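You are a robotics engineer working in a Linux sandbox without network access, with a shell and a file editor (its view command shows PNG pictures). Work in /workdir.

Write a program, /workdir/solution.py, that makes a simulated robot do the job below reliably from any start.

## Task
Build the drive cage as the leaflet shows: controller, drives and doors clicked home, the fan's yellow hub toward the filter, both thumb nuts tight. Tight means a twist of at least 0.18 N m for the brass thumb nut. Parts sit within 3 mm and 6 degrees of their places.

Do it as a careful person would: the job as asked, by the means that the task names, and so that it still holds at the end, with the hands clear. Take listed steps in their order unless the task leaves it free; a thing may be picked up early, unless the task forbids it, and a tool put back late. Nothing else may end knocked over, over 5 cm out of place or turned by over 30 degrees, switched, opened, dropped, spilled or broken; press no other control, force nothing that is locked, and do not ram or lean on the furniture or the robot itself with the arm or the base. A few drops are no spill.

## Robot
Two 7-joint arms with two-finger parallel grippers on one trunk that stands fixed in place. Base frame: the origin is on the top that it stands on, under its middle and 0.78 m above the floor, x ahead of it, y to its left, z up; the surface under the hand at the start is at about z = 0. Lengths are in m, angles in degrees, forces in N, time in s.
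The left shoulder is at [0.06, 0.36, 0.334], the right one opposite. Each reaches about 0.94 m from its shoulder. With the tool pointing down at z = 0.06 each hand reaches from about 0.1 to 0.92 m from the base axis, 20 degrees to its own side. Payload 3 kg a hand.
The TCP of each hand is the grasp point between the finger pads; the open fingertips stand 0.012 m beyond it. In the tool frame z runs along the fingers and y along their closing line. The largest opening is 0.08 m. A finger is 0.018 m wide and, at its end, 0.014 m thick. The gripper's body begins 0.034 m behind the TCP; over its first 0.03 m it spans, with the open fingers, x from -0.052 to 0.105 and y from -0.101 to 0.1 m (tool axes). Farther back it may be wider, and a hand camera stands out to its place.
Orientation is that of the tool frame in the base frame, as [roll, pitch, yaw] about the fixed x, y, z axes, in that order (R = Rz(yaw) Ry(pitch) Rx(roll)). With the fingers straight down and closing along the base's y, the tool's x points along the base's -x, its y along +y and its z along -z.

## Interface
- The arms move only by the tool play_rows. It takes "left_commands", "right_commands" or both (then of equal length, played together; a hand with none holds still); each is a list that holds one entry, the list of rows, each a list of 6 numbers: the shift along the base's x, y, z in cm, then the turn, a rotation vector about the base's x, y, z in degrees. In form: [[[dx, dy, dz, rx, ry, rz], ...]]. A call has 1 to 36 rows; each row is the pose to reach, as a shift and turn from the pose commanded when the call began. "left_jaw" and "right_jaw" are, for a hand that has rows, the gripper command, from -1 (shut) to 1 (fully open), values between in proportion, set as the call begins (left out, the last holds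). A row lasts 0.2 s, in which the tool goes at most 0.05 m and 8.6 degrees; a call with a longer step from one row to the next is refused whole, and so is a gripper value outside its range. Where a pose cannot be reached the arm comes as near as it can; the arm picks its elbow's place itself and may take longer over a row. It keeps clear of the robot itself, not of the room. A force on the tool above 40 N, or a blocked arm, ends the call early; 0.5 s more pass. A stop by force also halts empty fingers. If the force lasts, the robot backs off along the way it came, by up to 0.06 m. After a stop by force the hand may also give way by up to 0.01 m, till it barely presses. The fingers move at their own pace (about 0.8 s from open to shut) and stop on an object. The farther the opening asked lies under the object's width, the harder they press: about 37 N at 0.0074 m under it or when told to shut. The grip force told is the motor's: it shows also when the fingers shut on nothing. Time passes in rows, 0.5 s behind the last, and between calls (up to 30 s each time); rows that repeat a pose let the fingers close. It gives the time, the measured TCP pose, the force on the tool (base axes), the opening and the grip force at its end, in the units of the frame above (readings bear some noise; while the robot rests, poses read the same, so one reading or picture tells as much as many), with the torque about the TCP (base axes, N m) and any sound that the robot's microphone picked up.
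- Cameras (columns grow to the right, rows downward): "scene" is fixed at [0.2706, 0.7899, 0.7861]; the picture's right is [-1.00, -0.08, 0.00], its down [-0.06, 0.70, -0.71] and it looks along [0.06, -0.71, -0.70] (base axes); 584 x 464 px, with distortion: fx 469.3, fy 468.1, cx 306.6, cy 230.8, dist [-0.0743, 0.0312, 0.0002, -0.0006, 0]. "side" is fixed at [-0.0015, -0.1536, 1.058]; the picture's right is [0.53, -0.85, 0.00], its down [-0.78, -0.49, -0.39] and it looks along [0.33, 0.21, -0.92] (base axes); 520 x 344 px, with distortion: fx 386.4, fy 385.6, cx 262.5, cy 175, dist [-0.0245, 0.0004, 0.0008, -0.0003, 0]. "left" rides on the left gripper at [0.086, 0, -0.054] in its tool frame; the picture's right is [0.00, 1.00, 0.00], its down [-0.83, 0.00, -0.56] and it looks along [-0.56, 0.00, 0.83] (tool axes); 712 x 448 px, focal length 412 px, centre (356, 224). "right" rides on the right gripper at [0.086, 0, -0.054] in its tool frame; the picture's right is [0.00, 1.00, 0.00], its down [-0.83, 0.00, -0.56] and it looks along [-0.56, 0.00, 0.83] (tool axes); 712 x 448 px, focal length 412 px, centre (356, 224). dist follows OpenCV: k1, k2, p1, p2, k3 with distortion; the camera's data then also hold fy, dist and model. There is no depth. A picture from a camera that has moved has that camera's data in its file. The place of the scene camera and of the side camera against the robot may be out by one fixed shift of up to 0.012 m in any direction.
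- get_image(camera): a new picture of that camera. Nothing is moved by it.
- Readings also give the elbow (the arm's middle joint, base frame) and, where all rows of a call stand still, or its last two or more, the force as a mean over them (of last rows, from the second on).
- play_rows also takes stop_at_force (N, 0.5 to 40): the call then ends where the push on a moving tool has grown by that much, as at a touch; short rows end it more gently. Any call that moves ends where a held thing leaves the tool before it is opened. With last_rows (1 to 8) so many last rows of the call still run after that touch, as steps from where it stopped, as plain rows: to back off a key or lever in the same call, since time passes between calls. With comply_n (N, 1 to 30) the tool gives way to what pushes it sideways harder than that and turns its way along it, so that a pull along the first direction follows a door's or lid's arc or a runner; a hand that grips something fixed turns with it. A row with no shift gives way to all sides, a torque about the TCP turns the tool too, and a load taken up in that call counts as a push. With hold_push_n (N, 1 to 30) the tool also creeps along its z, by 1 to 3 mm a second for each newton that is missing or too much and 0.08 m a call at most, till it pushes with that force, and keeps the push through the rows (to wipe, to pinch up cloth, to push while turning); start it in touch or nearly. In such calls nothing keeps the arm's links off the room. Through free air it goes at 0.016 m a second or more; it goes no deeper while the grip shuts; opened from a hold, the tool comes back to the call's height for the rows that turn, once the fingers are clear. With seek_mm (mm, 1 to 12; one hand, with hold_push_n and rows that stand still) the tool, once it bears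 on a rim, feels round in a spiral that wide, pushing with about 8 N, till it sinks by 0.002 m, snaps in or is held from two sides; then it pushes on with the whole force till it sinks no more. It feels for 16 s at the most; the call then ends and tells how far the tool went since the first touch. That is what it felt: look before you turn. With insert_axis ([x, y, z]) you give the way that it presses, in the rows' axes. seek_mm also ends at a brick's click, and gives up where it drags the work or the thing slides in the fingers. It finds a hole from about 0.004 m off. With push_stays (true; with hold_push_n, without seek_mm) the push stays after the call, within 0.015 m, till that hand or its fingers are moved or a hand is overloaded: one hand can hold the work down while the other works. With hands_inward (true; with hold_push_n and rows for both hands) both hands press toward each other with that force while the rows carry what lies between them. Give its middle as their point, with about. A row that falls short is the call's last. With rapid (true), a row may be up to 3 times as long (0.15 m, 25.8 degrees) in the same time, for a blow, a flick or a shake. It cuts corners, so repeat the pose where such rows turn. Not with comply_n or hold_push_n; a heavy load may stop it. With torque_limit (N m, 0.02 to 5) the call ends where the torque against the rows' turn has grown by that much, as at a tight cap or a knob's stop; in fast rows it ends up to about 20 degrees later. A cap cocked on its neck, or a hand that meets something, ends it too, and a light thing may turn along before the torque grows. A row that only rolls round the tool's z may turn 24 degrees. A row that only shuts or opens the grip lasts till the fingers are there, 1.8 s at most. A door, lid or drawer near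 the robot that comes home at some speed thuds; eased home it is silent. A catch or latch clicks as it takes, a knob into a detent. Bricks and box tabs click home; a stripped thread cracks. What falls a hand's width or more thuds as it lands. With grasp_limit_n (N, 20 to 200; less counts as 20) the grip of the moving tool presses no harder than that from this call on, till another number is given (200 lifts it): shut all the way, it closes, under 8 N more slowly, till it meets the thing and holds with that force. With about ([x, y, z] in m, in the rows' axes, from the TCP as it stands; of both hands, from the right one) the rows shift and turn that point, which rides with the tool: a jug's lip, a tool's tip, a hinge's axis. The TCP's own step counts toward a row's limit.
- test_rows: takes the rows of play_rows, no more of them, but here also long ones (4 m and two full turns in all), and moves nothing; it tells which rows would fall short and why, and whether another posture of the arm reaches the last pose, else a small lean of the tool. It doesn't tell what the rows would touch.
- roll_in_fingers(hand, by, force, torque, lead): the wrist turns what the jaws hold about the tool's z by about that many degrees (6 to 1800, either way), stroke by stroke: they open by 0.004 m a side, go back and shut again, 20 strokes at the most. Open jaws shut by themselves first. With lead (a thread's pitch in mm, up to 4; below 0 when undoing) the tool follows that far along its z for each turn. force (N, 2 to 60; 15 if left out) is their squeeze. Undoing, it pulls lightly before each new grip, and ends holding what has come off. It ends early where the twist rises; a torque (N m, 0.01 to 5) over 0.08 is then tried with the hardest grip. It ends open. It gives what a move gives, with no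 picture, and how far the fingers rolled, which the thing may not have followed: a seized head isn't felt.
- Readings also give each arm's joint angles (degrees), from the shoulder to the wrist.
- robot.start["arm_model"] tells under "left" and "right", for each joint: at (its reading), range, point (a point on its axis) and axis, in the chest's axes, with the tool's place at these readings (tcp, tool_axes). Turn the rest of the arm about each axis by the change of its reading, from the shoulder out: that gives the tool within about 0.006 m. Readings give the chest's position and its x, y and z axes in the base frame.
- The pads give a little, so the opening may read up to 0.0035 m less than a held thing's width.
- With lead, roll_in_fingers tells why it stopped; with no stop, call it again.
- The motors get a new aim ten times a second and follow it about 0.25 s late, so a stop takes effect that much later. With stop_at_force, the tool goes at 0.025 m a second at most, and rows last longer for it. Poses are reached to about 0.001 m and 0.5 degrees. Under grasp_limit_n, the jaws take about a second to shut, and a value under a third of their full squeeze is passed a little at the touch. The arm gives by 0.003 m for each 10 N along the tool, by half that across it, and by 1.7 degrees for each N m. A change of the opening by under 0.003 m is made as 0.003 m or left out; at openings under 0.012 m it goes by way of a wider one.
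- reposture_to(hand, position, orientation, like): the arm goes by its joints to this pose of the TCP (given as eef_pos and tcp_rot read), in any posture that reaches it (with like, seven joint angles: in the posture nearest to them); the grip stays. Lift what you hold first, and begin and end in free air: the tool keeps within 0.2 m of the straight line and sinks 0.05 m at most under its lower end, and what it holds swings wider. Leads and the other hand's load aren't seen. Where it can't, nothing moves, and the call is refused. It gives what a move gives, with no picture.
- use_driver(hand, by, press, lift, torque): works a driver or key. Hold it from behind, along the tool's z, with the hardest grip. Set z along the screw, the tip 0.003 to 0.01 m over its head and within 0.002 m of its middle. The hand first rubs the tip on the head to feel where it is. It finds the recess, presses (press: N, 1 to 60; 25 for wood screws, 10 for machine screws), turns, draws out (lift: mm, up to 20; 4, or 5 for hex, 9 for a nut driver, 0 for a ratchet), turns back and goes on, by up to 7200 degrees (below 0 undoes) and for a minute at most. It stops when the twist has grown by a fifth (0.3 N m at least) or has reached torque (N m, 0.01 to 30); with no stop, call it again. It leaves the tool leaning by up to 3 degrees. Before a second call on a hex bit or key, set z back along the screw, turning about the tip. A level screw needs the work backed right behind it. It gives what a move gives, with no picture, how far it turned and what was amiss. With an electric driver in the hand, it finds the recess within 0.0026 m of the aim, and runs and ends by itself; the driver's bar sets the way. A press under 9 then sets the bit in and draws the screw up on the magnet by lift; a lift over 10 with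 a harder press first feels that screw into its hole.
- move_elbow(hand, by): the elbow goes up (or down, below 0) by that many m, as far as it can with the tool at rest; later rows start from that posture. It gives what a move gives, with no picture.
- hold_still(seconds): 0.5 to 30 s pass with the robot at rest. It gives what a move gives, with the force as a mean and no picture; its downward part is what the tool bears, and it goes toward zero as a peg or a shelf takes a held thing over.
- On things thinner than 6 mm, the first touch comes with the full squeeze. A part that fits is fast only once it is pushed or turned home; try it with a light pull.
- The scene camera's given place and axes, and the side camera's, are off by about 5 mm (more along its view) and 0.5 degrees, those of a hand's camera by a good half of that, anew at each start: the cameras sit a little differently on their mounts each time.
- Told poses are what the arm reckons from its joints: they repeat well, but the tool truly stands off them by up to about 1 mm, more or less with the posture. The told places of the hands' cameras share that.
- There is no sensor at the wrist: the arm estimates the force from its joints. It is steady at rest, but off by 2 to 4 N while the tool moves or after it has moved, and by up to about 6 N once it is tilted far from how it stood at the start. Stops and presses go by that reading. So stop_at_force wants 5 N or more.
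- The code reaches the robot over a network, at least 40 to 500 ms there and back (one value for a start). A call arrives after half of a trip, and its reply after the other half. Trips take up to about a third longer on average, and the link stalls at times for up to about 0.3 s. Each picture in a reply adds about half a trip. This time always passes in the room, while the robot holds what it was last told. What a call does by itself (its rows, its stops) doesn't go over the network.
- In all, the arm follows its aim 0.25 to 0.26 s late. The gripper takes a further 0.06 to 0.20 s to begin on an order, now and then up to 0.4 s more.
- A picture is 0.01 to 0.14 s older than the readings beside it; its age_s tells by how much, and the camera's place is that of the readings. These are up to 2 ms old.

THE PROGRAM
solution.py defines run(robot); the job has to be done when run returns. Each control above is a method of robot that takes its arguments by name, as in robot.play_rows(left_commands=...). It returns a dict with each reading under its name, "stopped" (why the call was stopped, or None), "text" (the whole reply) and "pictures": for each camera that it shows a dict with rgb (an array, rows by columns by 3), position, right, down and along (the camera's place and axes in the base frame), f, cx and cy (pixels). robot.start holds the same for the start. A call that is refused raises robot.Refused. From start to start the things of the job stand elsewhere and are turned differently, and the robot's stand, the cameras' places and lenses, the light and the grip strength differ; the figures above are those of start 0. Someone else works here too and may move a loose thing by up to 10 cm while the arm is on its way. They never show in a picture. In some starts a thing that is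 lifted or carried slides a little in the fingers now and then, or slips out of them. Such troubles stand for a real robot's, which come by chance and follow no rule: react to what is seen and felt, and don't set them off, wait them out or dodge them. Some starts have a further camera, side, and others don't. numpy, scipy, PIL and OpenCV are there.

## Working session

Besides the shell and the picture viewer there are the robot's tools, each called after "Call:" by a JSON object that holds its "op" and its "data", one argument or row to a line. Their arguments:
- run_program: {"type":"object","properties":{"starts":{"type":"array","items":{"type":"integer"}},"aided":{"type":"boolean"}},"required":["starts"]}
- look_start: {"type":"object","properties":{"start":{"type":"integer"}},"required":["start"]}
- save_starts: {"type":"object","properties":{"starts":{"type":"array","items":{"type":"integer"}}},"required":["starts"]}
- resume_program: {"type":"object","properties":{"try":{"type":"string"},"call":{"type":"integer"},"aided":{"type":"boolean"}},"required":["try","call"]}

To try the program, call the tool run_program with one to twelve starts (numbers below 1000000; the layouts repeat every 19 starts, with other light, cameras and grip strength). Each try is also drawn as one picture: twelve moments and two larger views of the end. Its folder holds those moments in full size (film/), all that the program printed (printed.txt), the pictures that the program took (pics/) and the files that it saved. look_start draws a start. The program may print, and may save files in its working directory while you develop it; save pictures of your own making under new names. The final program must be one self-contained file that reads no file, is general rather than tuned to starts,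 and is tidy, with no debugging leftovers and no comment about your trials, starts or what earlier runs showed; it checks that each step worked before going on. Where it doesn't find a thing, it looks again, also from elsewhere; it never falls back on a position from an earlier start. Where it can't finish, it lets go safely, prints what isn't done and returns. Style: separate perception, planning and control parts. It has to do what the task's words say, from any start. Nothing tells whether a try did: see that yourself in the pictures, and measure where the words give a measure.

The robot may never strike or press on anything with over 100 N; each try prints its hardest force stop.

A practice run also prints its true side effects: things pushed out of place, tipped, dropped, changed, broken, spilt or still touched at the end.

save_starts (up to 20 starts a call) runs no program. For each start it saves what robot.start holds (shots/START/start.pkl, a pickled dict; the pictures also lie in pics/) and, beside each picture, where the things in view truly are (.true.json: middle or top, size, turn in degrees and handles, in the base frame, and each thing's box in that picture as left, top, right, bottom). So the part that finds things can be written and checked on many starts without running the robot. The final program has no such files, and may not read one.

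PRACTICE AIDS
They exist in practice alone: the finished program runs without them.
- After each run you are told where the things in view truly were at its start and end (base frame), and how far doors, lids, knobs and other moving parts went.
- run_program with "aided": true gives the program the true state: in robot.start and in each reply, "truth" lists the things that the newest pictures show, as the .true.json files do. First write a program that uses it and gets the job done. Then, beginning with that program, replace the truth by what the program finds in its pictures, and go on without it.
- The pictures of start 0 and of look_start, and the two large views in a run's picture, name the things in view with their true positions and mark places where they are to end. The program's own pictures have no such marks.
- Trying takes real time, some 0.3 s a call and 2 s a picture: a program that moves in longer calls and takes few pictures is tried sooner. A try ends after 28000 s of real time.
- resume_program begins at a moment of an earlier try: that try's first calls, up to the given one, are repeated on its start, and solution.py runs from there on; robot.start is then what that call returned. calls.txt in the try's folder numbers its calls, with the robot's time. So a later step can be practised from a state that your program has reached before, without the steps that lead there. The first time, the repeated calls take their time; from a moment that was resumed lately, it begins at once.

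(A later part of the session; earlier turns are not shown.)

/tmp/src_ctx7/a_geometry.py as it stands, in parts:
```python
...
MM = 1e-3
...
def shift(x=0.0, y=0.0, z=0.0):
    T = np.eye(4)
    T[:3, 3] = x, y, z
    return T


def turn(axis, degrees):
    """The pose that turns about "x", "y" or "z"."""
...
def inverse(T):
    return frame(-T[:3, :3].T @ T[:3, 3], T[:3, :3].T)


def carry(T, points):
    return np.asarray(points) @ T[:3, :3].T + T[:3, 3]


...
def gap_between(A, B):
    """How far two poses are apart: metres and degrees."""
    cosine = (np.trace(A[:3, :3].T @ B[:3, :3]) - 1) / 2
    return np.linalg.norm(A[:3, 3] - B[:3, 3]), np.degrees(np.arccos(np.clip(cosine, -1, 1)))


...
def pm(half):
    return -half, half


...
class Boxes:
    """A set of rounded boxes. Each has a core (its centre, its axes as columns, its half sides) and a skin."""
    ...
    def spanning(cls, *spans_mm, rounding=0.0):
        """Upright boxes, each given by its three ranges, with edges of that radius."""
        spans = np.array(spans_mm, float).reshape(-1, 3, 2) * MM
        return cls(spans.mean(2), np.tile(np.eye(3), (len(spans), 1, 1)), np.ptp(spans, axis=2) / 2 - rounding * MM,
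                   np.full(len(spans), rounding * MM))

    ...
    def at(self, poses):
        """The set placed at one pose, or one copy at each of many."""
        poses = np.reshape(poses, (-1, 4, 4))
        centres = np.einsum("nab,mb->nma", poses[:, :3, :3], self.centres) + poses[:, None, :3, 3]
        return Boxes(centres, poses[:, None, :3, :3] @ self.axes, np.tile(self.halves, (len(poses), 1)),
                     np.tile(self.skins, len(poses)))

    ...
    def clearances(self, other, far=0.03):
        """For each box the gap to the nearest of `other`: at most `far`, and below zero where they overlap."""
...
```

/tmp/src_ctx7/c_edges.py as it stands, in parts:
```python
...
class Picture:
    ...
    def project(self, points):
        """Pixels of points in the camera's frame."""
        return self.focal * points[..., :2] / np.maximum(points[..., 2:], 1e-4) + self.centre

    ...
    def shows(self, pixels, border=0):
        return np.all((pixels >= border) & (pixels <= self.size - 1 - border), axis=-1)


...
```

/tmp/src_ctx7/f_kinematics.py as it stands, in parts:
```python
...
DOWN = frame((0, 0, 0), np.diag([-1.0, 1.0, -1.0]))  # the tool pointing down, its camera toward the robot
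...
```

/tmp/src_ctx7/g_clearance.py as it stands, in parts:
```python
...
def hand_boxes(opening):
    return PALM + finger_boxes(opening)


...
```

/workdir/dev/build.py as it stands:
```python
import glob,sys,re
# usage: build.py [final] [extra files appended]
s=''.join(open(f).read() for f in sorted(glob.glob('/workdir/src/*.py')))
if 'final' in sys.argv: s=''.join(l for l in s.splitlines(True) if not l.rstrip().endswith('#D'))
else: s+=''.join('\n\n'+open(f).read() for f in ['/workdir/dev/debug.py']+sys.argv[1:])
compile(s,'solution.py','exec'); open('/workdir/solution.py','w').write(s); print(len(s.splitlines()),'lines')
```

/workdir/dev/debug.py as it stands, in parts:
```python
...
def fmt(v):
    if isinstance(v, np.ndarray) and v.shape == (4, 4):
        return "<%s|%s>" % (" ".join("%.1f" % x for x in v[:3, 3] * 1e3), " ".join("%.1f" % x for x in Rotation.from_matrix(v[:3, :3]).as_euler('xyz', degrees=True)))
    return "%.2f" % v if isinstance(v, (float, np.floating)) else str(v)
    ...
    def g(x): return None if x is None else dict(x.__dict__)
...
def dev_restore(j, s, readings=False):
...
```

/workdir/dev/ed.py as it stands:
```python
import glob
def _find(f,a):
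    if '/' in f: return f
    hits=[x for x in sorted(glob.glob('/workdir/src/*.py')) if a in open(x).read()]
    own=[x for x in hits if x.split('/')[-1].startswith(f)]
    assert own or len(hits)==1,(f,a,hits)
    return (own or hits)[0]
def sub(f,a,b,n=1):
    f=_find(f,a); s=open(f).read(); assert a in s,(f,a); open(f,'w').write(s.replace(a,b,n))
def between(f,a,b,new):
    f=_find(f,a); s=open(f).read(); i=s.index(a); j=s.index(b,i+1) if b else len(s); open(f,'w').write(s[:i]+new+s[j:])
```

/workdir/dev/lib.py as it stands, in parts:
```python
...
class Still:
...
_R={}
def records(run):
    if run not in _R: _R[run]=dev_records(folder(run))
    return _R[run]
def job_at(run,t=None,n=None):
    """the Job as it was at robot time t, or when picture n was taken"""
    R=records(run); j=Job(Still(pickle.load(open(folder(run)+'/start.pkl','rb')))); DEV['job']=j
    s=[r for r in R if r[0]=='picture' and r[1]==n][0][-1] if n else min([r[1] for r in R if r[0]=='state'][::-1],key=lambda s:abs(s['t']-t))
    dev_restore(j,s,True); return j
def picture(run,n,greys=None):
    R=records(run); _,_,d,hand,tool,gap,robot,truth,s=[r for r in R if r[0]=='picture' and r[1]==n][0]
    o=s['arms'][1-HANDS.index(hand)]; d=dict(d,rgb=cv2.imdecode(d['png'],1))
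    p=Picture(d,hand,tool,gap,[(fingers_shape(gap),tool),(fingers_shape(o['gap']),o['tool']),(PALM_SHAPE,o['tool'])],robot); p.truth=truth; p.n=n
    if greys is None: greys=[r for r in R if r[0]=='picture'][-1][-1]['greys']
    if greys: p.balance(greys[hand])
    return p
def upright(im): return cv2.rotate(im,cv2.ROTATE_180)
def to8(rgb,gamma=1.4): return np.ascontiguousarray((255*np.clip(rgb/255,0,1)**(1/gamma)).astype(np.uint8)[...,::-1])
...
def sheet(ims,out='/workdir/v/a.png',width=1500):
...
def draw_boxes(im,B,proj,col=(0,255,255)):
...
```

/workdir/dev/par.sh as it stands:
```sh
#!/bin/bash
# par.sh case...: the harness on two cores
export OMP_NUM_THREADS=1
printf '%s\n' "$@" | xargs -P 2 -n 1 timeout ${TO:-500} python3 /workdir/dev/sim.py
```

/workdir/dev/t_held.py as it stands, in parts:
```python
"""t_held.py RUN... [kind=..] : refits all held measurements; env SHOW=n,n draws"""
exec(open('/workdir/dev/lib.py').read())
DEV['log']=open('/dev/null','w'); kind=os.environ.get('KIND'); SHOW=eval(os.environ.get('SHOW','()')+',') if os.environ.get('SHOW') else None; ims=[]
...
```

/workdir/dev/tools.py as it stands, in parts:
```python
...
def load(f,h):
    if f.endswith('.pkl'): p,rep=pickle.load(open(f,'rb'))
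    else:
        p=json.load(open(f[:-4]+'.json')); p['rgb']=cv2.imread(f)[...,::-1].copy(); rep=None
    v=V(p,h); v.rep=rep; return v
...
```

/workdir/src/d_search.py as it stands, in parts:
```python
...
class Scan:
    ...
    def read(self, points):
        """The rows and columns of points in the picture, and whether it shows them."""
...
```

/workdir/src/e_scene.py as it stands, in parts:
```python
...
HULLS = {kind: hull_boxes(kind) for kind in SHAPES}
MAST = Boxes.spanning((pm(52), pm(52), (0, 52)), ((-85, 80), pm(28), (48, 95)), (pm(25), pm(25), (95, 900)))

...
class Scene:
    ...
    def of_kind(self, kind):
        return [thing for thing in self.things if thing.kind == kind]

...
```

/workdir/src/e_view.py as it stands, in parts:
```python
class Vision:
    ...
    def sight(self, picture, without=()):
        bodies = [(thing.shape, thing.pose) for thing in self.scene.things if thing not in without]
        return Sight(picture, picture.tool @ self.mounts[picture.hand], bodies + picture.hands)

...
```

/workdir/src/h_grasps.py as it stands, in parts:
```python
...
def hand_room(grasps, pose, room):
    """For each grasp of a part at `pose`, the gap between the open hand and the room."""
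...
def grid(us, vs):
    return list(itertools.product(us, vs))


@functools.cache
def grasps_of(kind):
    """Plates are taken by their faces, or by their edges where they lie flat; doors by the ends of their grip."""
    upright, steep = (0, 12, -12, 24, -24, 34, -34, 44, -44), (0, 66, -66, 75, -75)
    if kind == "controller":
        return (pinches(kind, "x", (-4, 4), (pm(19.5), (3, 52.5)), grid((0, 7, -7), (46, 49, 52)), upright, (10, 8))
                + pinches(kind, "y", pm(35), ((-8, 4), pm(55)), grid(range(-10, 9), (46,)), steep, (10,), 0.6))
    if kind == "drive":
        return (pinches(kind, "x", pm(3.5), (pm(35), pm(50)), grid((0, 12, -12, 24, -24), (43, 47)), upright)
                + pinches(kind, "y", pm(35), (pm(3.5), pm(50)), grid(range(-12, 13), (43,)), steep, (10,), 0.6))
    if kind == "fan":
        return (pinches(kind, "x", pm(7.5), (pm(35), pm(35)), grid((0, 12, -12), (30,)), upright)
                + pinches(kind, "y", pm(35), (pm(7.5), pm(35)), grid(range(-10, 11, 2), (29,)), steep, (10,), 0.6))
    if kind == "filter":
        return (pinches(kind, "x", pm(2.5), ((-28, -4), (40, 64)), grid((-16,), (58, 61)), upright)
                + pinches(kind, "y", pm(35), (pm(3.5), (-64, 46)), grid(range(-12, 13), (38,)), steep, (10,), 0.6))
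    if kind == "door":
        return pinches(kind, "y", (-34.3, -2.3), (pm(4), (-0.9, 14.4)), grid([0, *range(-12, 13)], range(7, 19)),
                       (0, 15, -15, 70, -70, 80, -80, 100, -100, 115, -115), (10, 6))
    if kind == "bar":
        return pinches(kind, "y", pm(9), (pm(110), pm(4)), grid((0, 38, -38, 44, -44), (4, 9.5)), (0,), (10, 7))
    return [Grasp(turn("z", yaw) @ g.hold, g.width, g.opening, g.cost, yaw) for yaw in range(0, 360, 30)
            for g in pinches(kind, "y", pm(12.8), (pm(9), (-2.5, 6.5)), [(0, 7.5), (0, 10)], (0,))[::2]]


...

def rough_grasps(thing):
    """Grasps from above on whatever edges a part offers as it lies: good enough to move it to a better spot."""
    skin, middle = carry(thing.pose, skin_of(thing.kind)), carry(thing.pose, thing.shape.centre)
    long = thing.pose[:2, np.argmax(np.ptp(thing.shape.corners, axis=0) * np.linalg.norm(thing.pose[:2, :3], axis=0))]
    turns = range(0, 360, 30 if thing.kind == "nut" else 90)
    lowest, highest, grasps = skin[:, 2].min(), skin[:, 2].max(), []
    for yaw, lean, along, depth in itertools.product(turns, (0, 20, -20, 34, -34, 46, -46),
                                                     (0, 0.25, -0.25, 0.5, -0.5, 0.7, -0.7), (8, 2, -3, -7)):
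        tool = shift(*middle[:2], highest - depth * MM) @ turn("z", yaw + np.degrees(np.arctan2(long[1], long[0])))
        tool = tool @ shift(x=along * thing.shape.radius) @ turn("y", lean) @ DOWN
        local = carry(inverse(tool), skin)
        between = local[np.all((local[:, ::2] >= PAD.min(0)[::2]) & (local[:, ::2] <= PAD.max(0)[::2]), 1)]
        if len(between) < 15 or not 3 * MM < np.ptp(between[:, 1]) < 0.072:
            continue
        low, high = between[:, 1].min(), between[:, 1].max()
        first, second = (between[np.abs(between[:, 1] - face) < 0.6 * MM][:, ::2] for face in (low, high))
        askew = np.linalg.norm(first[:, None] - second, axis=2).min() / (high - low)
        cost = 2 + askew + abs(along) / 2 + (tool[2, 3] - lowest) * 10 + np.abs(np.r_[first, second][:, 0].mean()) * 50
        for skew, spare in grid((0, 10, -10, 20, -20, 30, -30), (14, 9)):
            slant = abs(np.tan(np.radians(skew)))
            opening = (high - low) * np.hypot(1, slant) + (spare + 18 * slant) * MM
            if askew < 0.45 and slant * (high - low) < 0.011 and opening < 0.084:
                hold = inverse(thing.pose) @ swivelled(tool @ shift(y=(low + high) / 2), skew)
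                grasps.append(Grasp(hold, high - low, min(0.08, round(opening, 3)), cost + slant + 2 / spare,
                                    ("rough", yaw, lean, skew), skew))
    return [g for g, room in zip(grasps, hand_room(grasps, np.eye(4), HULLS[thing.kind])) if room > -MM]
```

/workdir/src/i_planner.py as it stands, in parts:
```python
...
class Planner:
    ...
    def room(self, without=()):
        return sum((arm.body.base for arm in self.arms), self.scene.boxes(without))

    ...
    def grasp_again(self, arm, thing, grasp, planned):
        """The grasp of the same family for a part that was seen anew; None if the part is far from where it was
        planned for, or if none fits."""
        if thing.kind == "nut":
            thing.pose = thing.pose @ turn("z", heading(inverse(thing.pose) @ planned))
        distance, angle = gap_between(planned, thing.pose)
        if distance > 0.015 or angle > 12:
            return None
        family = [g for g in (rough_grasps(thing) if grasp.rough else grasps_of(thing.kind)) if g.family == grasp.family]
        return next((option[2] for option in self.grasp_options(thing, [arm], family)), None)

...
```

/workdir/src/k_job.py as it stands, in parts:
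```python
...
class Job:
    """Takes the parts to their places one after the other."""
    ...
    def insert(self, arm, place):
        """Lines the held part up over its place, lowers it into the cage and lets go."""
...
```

View /workdir/v/a.png

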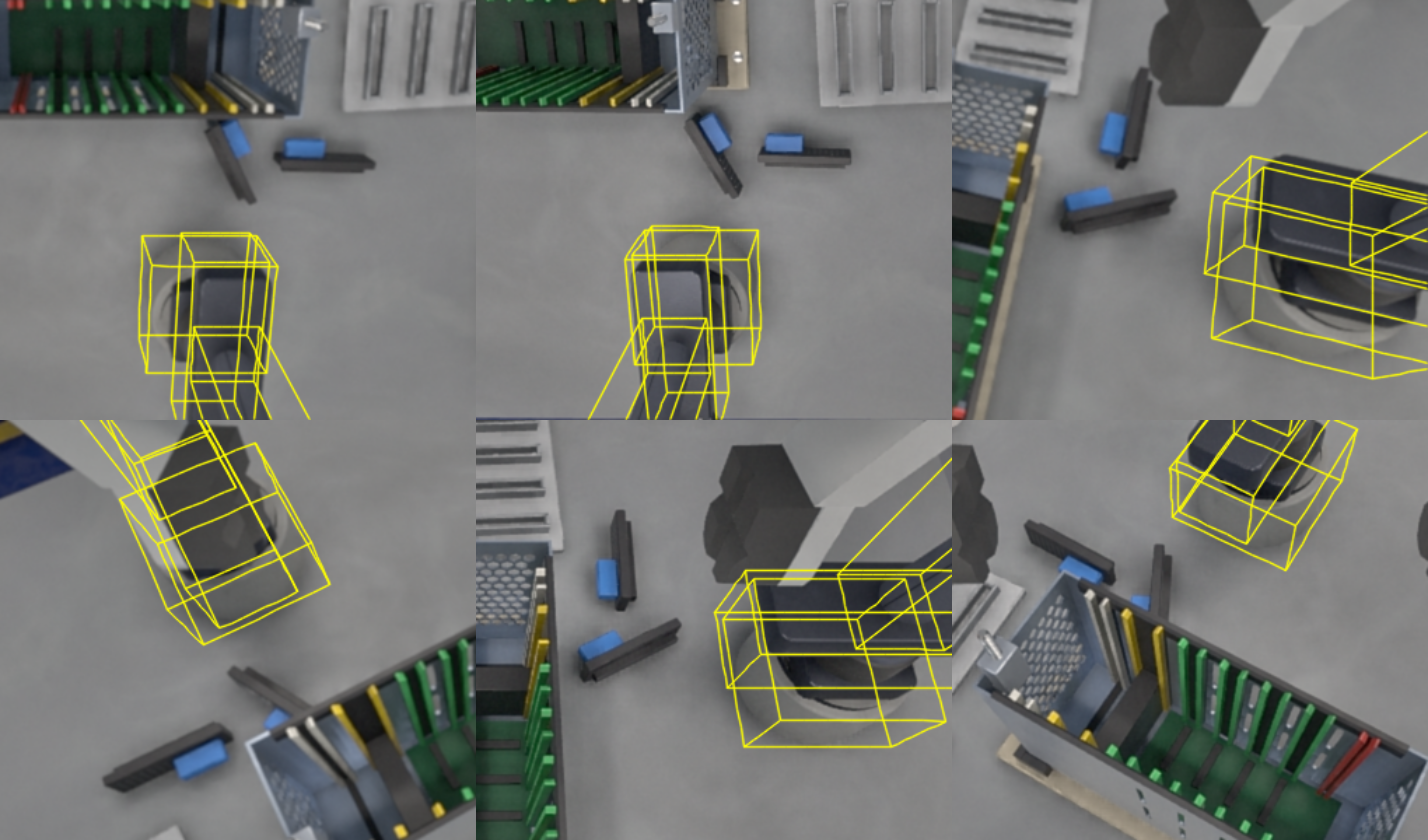

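```bash
cd /workdir; cat > /tmp/a.py <<'E'
exec(open('/workdir/dev/lib.py').read())
M=Boxes.spanning(((-85,55),pm(28),(48,95)),(pm(25),pm(25),(95,900)))
ims=[]
for run in ('024_start9','028_start3','028_start1','025_start14','027_start5','025_start11'):
    P=[r for r in records(run) if r[0]=='picture'][:18]; j=job_at(run,n=P[-1][1]); c=[]
    for r in P:
        cam=r[4]@j.vision.mounts[r[3]]; l=carry(inverse(cam),np.array([.03,0,.06]))
        if l[2]>0 and abs(l[0]/l[2])<.7 and abs(l[1]/l[2])<.42: c.append((np.hypot(*cam[:2,3])/cam[2,3],r[1]))
    c.sort()
    for _,n in (c[0],c[-1]):
        p=picture(run,n); s=j.vision.sight(p); l=carry(inverse(s.camera),np.array([.03,0,.06]))
        S=2; im=cv2.resize(to8(p.rgb,1.9),None,fx=S,fy=S,interpolation=cv2.INTER_CUBIC); pr=lambda X:(p.project(carry(inverse(s.camera),X))*S,carry(inverse(s.camera),X)[:,2]>.03)
        draw_boxes(im,M,pr); u=p.project(l); x,y=np.clip(u,[92,92],p.size-[92,92]).astype(int)*S; im=upright(im[y-184:y+184,x-184:x+184]); cv2.putText(im,run+' %d'%n,(4,14),0,.45,(0,255,255)); ims.append(im)
    _R.clear()
sheet(ims)
E
OMP_NUM_THREADS=1 python3 /tmp/a.py
```

```text
(no output)
```

View /workdir/v/a.png

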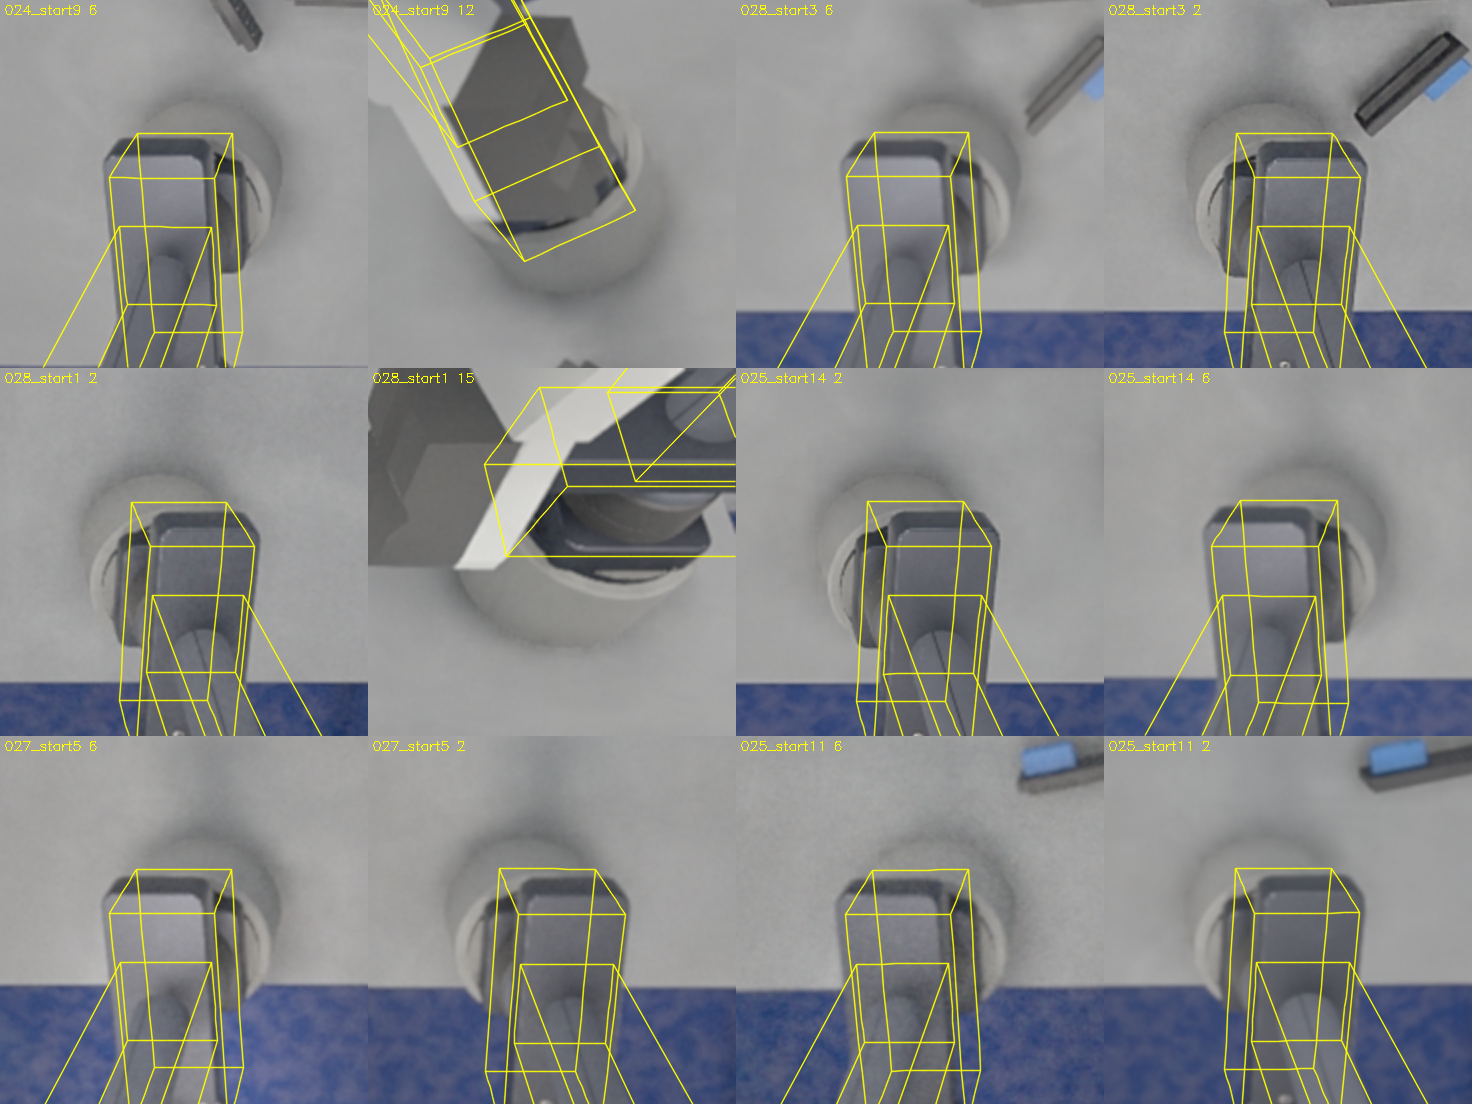

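```bash
cd /workdir; cat > /tmp/a.py <<'E'
exec(open('/workdir/dev/lib.py').read())
xs,ys,zs=np.arange(-20,120,2.),np.arange(-70,71,2.),np.arange(20,160,2.)
X=np.stack(np.meshgrid(xs,ys,zs,indexing='ij'),-1)*MM; free=np.zeros(X.shape[:3]); seen=np.zeros(X.shape[:3]); cams=[]
for run in ('024_start9','028_start3','028_start1','028_start4','027_start5','028_start2','027_start0','028_start6'):
    P=[r for r in records(run) if r[0]=='picture']; j=job_at(run,n=P[min(20,len(P)-1)][1])
    for r in P:
        cam=r[4]@j.vision.mounts[r[3]]; l=carry(inverse(cam),np.array([.05,0,.08]))
        if l[2]>0 and abs(l[0]/l[2])<.75 and abs(l[1]/l[2])<.48 and not any(gap_between(cam,c)[0]<.03 for c in cams):
            cams.append(cam); p=picture(run,r[1]); v=p.rgb.mean(2); sat=(p.rgb[...,2]-p.rgb[...,0])/v
            grey=((v>72)&(np.abs(sat)<.05)).astype(np.uint8); grey=cv2.erode(grey,np.ones((3,3),np.uint8))
            for corners in r[6][:10]:
                cv2.fillConvexPoly(grey,cv2.convexHull(p.project(carry(inverse(cam),corners)).astype(np.int32)),0)
            u=p.project(carry(inverse(cam),X)); ok=p.shows(u); u=np.rint(np.clip(u,0,p.size-1)).astype(int)
            free+=ok*grey[u[...,1],u[...,0]]; seen+=ok
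    _R.clear()
print(len(cams),'views; lowest elevation',min(np.degrees(np.arctan2(c[2,3]-.08,np.hypot(c[0,3]-.05,c[1,3]))) for c in cams))
solid=free<2
for k in range(0,len(zs),4):
    s=solid[:,:,k]; print('z',zs[k],'x max',xs[s[:,25:46].any(1)].max() if s[:,25:46].any() else None,'y',ys[s[25:35].any(0)][[0,-1]] if s[25:35].any() else None)
E
OMP_NUM_THREADS=1 python3 /tmp/a.py
```

```text
76 views; lowest elevation 9.21736179275234
z 20.0 x max None y None
z 28.0 x max 0.0 y None
z 36.0 x max 26.0 y None
z 44.0 x max 40.0 y [-30.  28.]
z 52.0 x max 50.0 y [-34.  34.]
z 60.0 x max 52.0 y [-34.  38.]
z 68.0 x max 52.0 y [-36.  40.]
z 76.0 x max 58.0 y [-40.  38.]
z 84.0 x max 66.0 y [-36.  36.]
z 92.0 x max 74.0 y [-36.  20.]
z 100.0 x max 76.0 y [-30.  -8.]
z 108.0 x max 78.0 y [-24.  24.]
z 116.0 x max 78.0 y [-2. 12.]
z 124.0 x max 36.0 y [-8. 20.]
z 132.0 x max 44.0 y [-6. 16.]
z 140.0 x max 52.0 y [-10.  12.]
z 148.0 x max 56.0 y [-6. 10.]
z 156.0 x max 54.0 y [-44.  34.]
```

```bash
cd /workdir; cat > /tmp/e.py <<'E'
import sys; sys.path.insert(0,'/workdir/dev')
from ed import *
between('e_s','MAST = Boxes','\n\n\nLEAST','''MAST = (Boxes.spanning((pm(52), pm(52), (-20, 52)), (pm(53), pm(38), (30, 90)), (pm(25), pm(25), (95, 900)), rounding=15)
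        + Boxes.spanning(((-85, 77), pm(28), (78, 116)), rounding=8))''')
E
python3 /tmp/e.py; cat > /tmp/a.py <<'E'
exec(open('/workdir/dev/lib.py').read())
start,state=pickle.load(open('/workdir/dev/states/9.pkl','rb')); j=Job(Still(start)); dev_restore(j,state,True); P=j.planner
th=min(j.scene.of_kind('door'),key=lambda t:t.pose[0,3]); room=P.room([th]); rng=np.random.default_rng(0)
G=rough_grasps(th); c=hand_room(G,th.pose,room)
for i in np.argsort(-c)[:4]: print('%.1f'%(c[i]*1e3),fmt(th.pose@G[i].hold),G[i].family,G[i].opening)
def tool(p): return shift(*th.pose[:2,3],0)@turn('z',27.8)@shift(p[0]*MM,-2*MM,p[1]*MM)@turn('z',p[2]+180)@turn('y',p[3])@turn('x',p[4])@DOWN
for roll in (0,10):
  for yaw in (-10,-15,-20,180-10,60,90,120,240,270,300):
    best=np.array([0,25.,yaw,0,0]); bc=-1
    for it in range(25):
        T=best+rng.normal(size=(60,5))*[5,2,4,4,3]*(1-it/28); T[0]=best; T=np.clip(T,[-36,14,yaw-15,-45,-roll],[36,28,yaw+15,45,roll])
        cs=hand_boxes(.035).at([tool(p) for p in T]).clearances(room,.02).reshape(60,-1).min(1); best=T[cs.argmax()]; bc=cs.max()
    if bc>-.004: print(roll,yaw,'%.1f'%(bc*1e3),best.round(1))
E
OMP_NUM_THREADS=1 python3 /tmp/a.py
```

```text
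0.9 <138.3 -14.3 29.0|-180.0 0.0 -152.2> ('rough', 180, 0, 0) 0.017
0.9 <138.3 -14.3 29.0|-180.0 0.0 -152.2> ('rough', 180, 0, 0) 0.022
0.1 <141.9 -21.1 25.0|-180.0 0.0 -152.2> ('rough', 180, 0, 0) 0.037
-0.3 <140.5 -18.5 14.0|-180.0 0.0 -152.2> ('rough', 180, 0, 0) 0.038
0 -20 0.1 [-18.4  28.  -35.  -16.2   0. ]
0 170 4.4 [  5.1  28.  174.7   0.3   0. ]
0 60 7.0 [-31.4  28.   66.   38.2   0. ]
0 240 2.0 [-34.5  28.  243.7 -32.9   0. ]
0 300 1.3 [  2.8  28.  315.   -0.5   0. ]
10 -15 2.2 [-36.   22.6 -26.1 -11.7 -10. ]
10 -20 1.5 [-17.4  27.8 -34.4 -16.3 -10. ]
10 170 5.2 [  6.7  25.3 170.3  -3.6  10. ]
10 60 7.4 [-34.2  28.   64.7  37.2  -2.4]
10 240 2.8 [-36.   28.  240.2 -31.4   8.4]
10 300 1.6 [ -8.2  26.2 315.   -8.9 -10. ]
```

```bash
cd /workdir; cat > /tmp/e.py <<'E'
import sys; sys.path.insert(0,'/workdir/dev')
from ed import *
sub('h_','''    for yaw, lean, along, depth in itertools.product(turns, (0, 20, -20, 34, -34, 46, -46),
                                                     (0, 0.25, -0.25, 0.5, -0.5, 0.7, -0.7), (8, 2, -3, -7)):''','''    for yaw, lean, along, depth in itertools.product(turns, both_ways(10, 20, 34, 46), both_ways(0.12, 0.3, 0.5, 0.7),
                                                     (8, 2, -3, -6)):''')
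sub('h_','for skew, spare in grid((0, 10, -10, 20, -20, 30, -30), (14, 9)):','for skew, spare in grid(both_ways(5, 12, 20, 30), (14, 9)):')
sub('h_','''@functools.cache
def grasps_of(kind):''','''def both_ways(*values):
    return (0, *(sign * value for value in values for sign in (1, -1)))


@functools.cache
def grasps_of(kind):''')
sub('h_','upright, steep = (0, 12, -12, 24, -24, 34, -34, 44, -44), (0, 66, -66, 75, -75)','upright, steep = both_ways(12, 24, 34, 44), both_ways(66, 75)')
sub('h_','(0, 15, -15, 70, -70, 80, -80, 100, -100, 115, -115), (10, 6))','both_ways(15, 70, 80, 100, 115), (10, 6))')
sub('i_','''        family = [g for g in (rough_grasps(thing) if grasp.rough else grasps_of(thing.kind)) if g.family == grasp.family]
''','''        family = [g for g in (rough_grasps(thing, grasp.family) if grasp.rough else grasps_of(thing.kind))
                  if g.family == grasp.family]
''')
sub('h_','''def rough_grasps(thing):
    """Grasps from above on whatever edges a part offers as it lies: good enough to move it to a better spot."""''','''def rough_grasps(thing, family=None):
    """Grasps from above on whatever edges a part offers as it lies: good enough to move it to a better spot."""''')
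sub('h_','''        tool = shift(*middle[:2], highest - depth * MM) @''','''        if family and family[1:3] != (yaw, lean):
            continue
        tool = shift(*middle[:2], highest - depth * MM) @''')
E
python3 /tmp/e.py; TO=560 dev/par.sh 9 3; grep -E "pick door|TROUBLE" /tmp/sim_9_0.log | cut -c1-150 | head -16
```

```text
9:0 OK | cpu 40 robot 1126 calls 459 pics 138 picks 22 drops 0 {}
3:0 OK | cpu 45 robot 1061 calls 435 pics 135 picks 21 drops 0 {}
[314 11] pick door left <388.1 99.6 11.0|-130.9 -90.0 0.0> hold <8.0 -18.0 12.0|180.0 -80.0 180.0> 0.04
[338 11] pick door left <540.0 410.0 13.9|0.0 -35.0 150.0> hold <0.0 -18.0 15.0|180.0 15.0 0.0> 0.04
[388 13] pick door left <433.4 -224.8 11.0|-95.4 -90.0 0.0> hold <4.0 -18.0 12.0|180.0 -80.0 180.0> 0.04
[415 13] pick door left <540.0 410.0 13.9|0.0 -35.0 150.0> hold <0.0 -18.0 15.0|180.0 15.0 0.0> 0.04
[465 19] pick door left <134.3 -98.3 11.0|178.4 -90.0 0.0> hold <3.0 5.1 -0.1|90.0 0.0 -90.0> 0.04
[492 21] pick door left <540.0 410.0 11.0|180.0 -90.0 0.0> hold <4.0 -18.0 12.0|180.0 -80.0 180.0> 0.04
[519 21] pick door left <540.0 410.0 13.9|0.0 -35.0 150.0> hold <0.0 -18.0 15.0|180.0 15.0 0.0> 0.04
[563 25] pick door left <131.2 -23.5 11.0|117.8 -90.0 0.0> hold <14.0 -5.1 2.8|-90.0 5.0 90.0> 0.04
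[595 27] pick door left <540.0 410.0 11.0|180.0 -90.0 0.0> hold <4.0 -18.0 12.0|180.0 -80.0 180.0> 0.04
[626 28] pick door left <540.0 410.0 13.9|0.0 -35.0 150.0> hold <0.0 -18.0 15.0|180.0 15.0 0.0> 0.04
```

```bash
cd /workdir && wc -l src/*.py && python3 dev/build.py && python3 -c "import ast;ast.parse(open('solution.py').read());print('ok')" && cat dev/debug.py && cat dev/lg.sh
```

```text
   273 src/a_geometry.py
   105 src/b_shapes.py
   226 src/c_edges.py
   220 src/d_search.py
   186 src/e_scene.py
   148 src/e_view.py
   108 src/f_kinematics.py
    64 src/g_clearance.py
   132 src/h_grasps.py
   416 src/i_planner.py
   224 src/j_motion.py
   451 src/k_job.py
  2553 total
2631 lines
ok
import pickle, time, os, glob, traceback
import warnings; warnings.filterwarnings("ignore", message="Gimbal")
np.set_printoptions(precision=2, suppress=True, linewidth=170)
DEV = dict(t=0.0, truth=[], log=open('log.txt', 'w'), rec=open('record.pkl', 'wb'), n=0, t0=time.time())
TRUE_NAMES = {'controller': 'controller board', 'drive': 'slim drive', 'fan': 'cage fan', 'filter': 'dust filter', 'door': 'bay door', 'bar': 'lock bar', 'nut': 'brass thumb nut'}
def fmt(v):
    if isinstance(v, np.ndarray) and v.shape == (4, 4):
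        return "<%s|%s>" % (" ".join("%.1f" % x for x in v[:3, 3] * 1e3), " ".join("%.1f" % x for x in Rotation.from_matrix(v[:3, :3]).as_euler('xyz', degrees=True)))
    return "%.2f" % v if isinstance(v, (float, np.floating)) else str(v)
def log(*a):
    print("[%.0f %.0f]" % (DEV['t'], time.time() - DEV['t0']), *map(fmt, a), file=DEV['log'], flush=True)
def dev_state():
    j = DEV['job']; th = j.scene.things
    def g(x): return None if x is None else dict(x.__dict__)
    return dict(t=DEV['t'], things=[(t.kind, t.pose, t.merit, None if t.place is None else j.places.index(t.place), {k: v for k, v in t.__dict__.items() if isinstance(v, (bool, int, float)) and k != 'merit'}) for t in th],
                extent=j.scene.extent, surveyed=j.scene.surveyed, mounts=j.vision.mounts, greys=j.vision.greys, done=j.done, clicks=j.motion.clicks,
                job={k: v for k, v in j.__dict__.items() if isinstance(v, (bool, int, float, dict)) }, lost=[(t.kind, t.pose) for t in j.scene.lost],
                arms=[dict(aim=a.aim, tool=a.tool, q=a.q, gap=a.gap, mount=a.mount, load=th.index(a.load) if a.load in th else None, grasp=g(a.grasp)) for a in j.arms])
def dev_restore(j, s, readings=False):
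    j.scene.things = []
    for kind, pose, merit, place, more in s['things']:
        t = Thing(kind, pose, merit); t.place = None if place is None else j.places[place]; t.__dict__.update(more); j.scene.things.append(t)
    j.scene.extent, j.scene.surveyed, j.vision.mounts, j.vision.greys, j.done, j.motion.clicks = s['extent'], s['surveyed'], s['mounts'], s['greys'], s['done'], s['clicks']
    j.__dict__.update(s['job']); j.scene.lost = [Thing(*t) for t in s.get('lost', [])]
    for a, d in zip(j.arms, s['arms']):
        a.aim, a.mount = d['aim'], d['mount']
        if readings: a.tool, a.q, a.gap = d['tool'], d['q'], d['gap']
        if d['load'] is not None:
            a.load = j.scene.things[d['load']]; a.grasp = Grasp(None, 0, 0); a.grasp.__dict__.update(d['grasp'])
def dev_records(folder):
    out = []
    with open(folder + '/record.pkl', 'rb') as f:
        while True:
            try: out.append(pickle.load(f))
            except (EOFError, pickle.UnpicklingError): return out
def log_before():
    pickle.dump(('state', dev_state()), DEV['rec']); DEV['rec'].flush()
def log_reply(control, reply):
    DEV['t'] = reply['t']; DEV['reply'] = reply
    head = reply['text'][:reply['text'].index('t: ')].strip()
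    extra = {k: v for k, v in reply.items() if k not in DEV['keys'] and k != 'truth' and 'joints allow' not in k and 'mean force' not in k and 'stopped in' not in k and 'stops so far' not in k and 'stopped (' not in k}
    if head or extra or reply['stopped']:
        log('   !', control, (head or reply['stopped'] or '').replace("; the commanded pose now lies on the row's line, as far along as the tool got", ' (line)').replace('the force on the tool changed by as much as was asked', 'FORCE'), extra or '', *[a.force for a in DEV['job'].arms])
def log_picture(reply, picture):
    data = reply['pictures'][picture.hand]; DEV['truth'] = reply.get('truth', []); DEV['n'] += 1
    small = {k: v for k, v in data.items() if k != 'rgb'}; small['png'] = cv2.imencode('.png', np.asarray(data['rgb'], np.uint8))[1]
    picture.n = DEV['n']; log('    pic', DEV['n'], picture.hand)
    pickle.dump(('picture', DEV['n'], small, picture.hand, picture.tool, picture.gap, picture.robot, DEV['truth'], dev_state()), DEV['rec']); DEV['rec'].flush()
    DEV.setdefault('seen', []).append(DEV['truth'])
def nearest_truth(thing, truth):
    c = [t for t in truth if t['name'] == TRUE_NAMES.get(thing.kind)]
    if not c: return ''
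    t = min(c, key=lambda t: np.linalg.norm(np.array(t['centre']) - thing.pose[:3, 3]))
    return "err %s yaw %s tilt %s" % (np.round((thing.pose[:3, 3] - t['centre']) * 1e3, 1), t['yaw'], t['tilt'])
def log_truth(thing):
    if DEV['truth']: log('      truth', thing.kind, nearest_truth(thing, DEV['truth']))
def log_nut(job, arm, thing): pass
def log_scene(s):
    truth = [t for ts in DEV.get('seen', []) for t in ts]
    for t in s.scene.things: log('   ', t.kind, t.merit, t.pose, nearest_truth(t, truth))
def log_begin(job, robot):
    DEV['job'] = job; DEV['keys'] = set(robot.start) | {'arm_model'}; DEV['t'] = robot.start['t']
    if robot.start['t'] > 0.01:
        states = [r[1] for r in dev_records('/workdir/runs/' + open('/workdir/dev/resume.txt').read().strip()) if r[0] == 'state']
        s = min(states, key=lambda s: abs(s['t'] - robot.start['t'])); log('resumed at', s['t'], robot.start['t'])
        dev_restore(job, s)
real_run = run
def run(robot):
    if robot.start['t'] > 0.01:
        first = pickle.load(open('/workdir/runs/' + open('/workdir/dev/resume.txt').read().strip() + '/start.pkl', 'rb'))
        robot.start['arm_model'] = first['arm_model']; robot.start['pictures'] = first['pictures']
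    pickle.dump({k: v for k, v in robot.start.items()}, open('start.pkl', 'wb'))
    try: real_run(robot)
    except SystemExit: log_before()
    except Exception: log(traceback.format_exc()); print(traceback.format_exc()[-900:])
    print('real time %.0f s, robot %.0f s, %d pictures' % (time.time() - DEV['t0'], DEV['t'], DEV['n']))
#!/bin/bash
# lg.sh RUN [from-time] [to-time]: condensed log
grep -v -E "    pic| swing|anchor" /workdir/runs/$1*/log.txt | awk -v a=${2:-0} -v b=${3:-99999} '{t=substr($1,2)+0; if($1 !~ /^\[/ || (t>=a && t<=b)) print}' | cut -c1-${W:-170}
```

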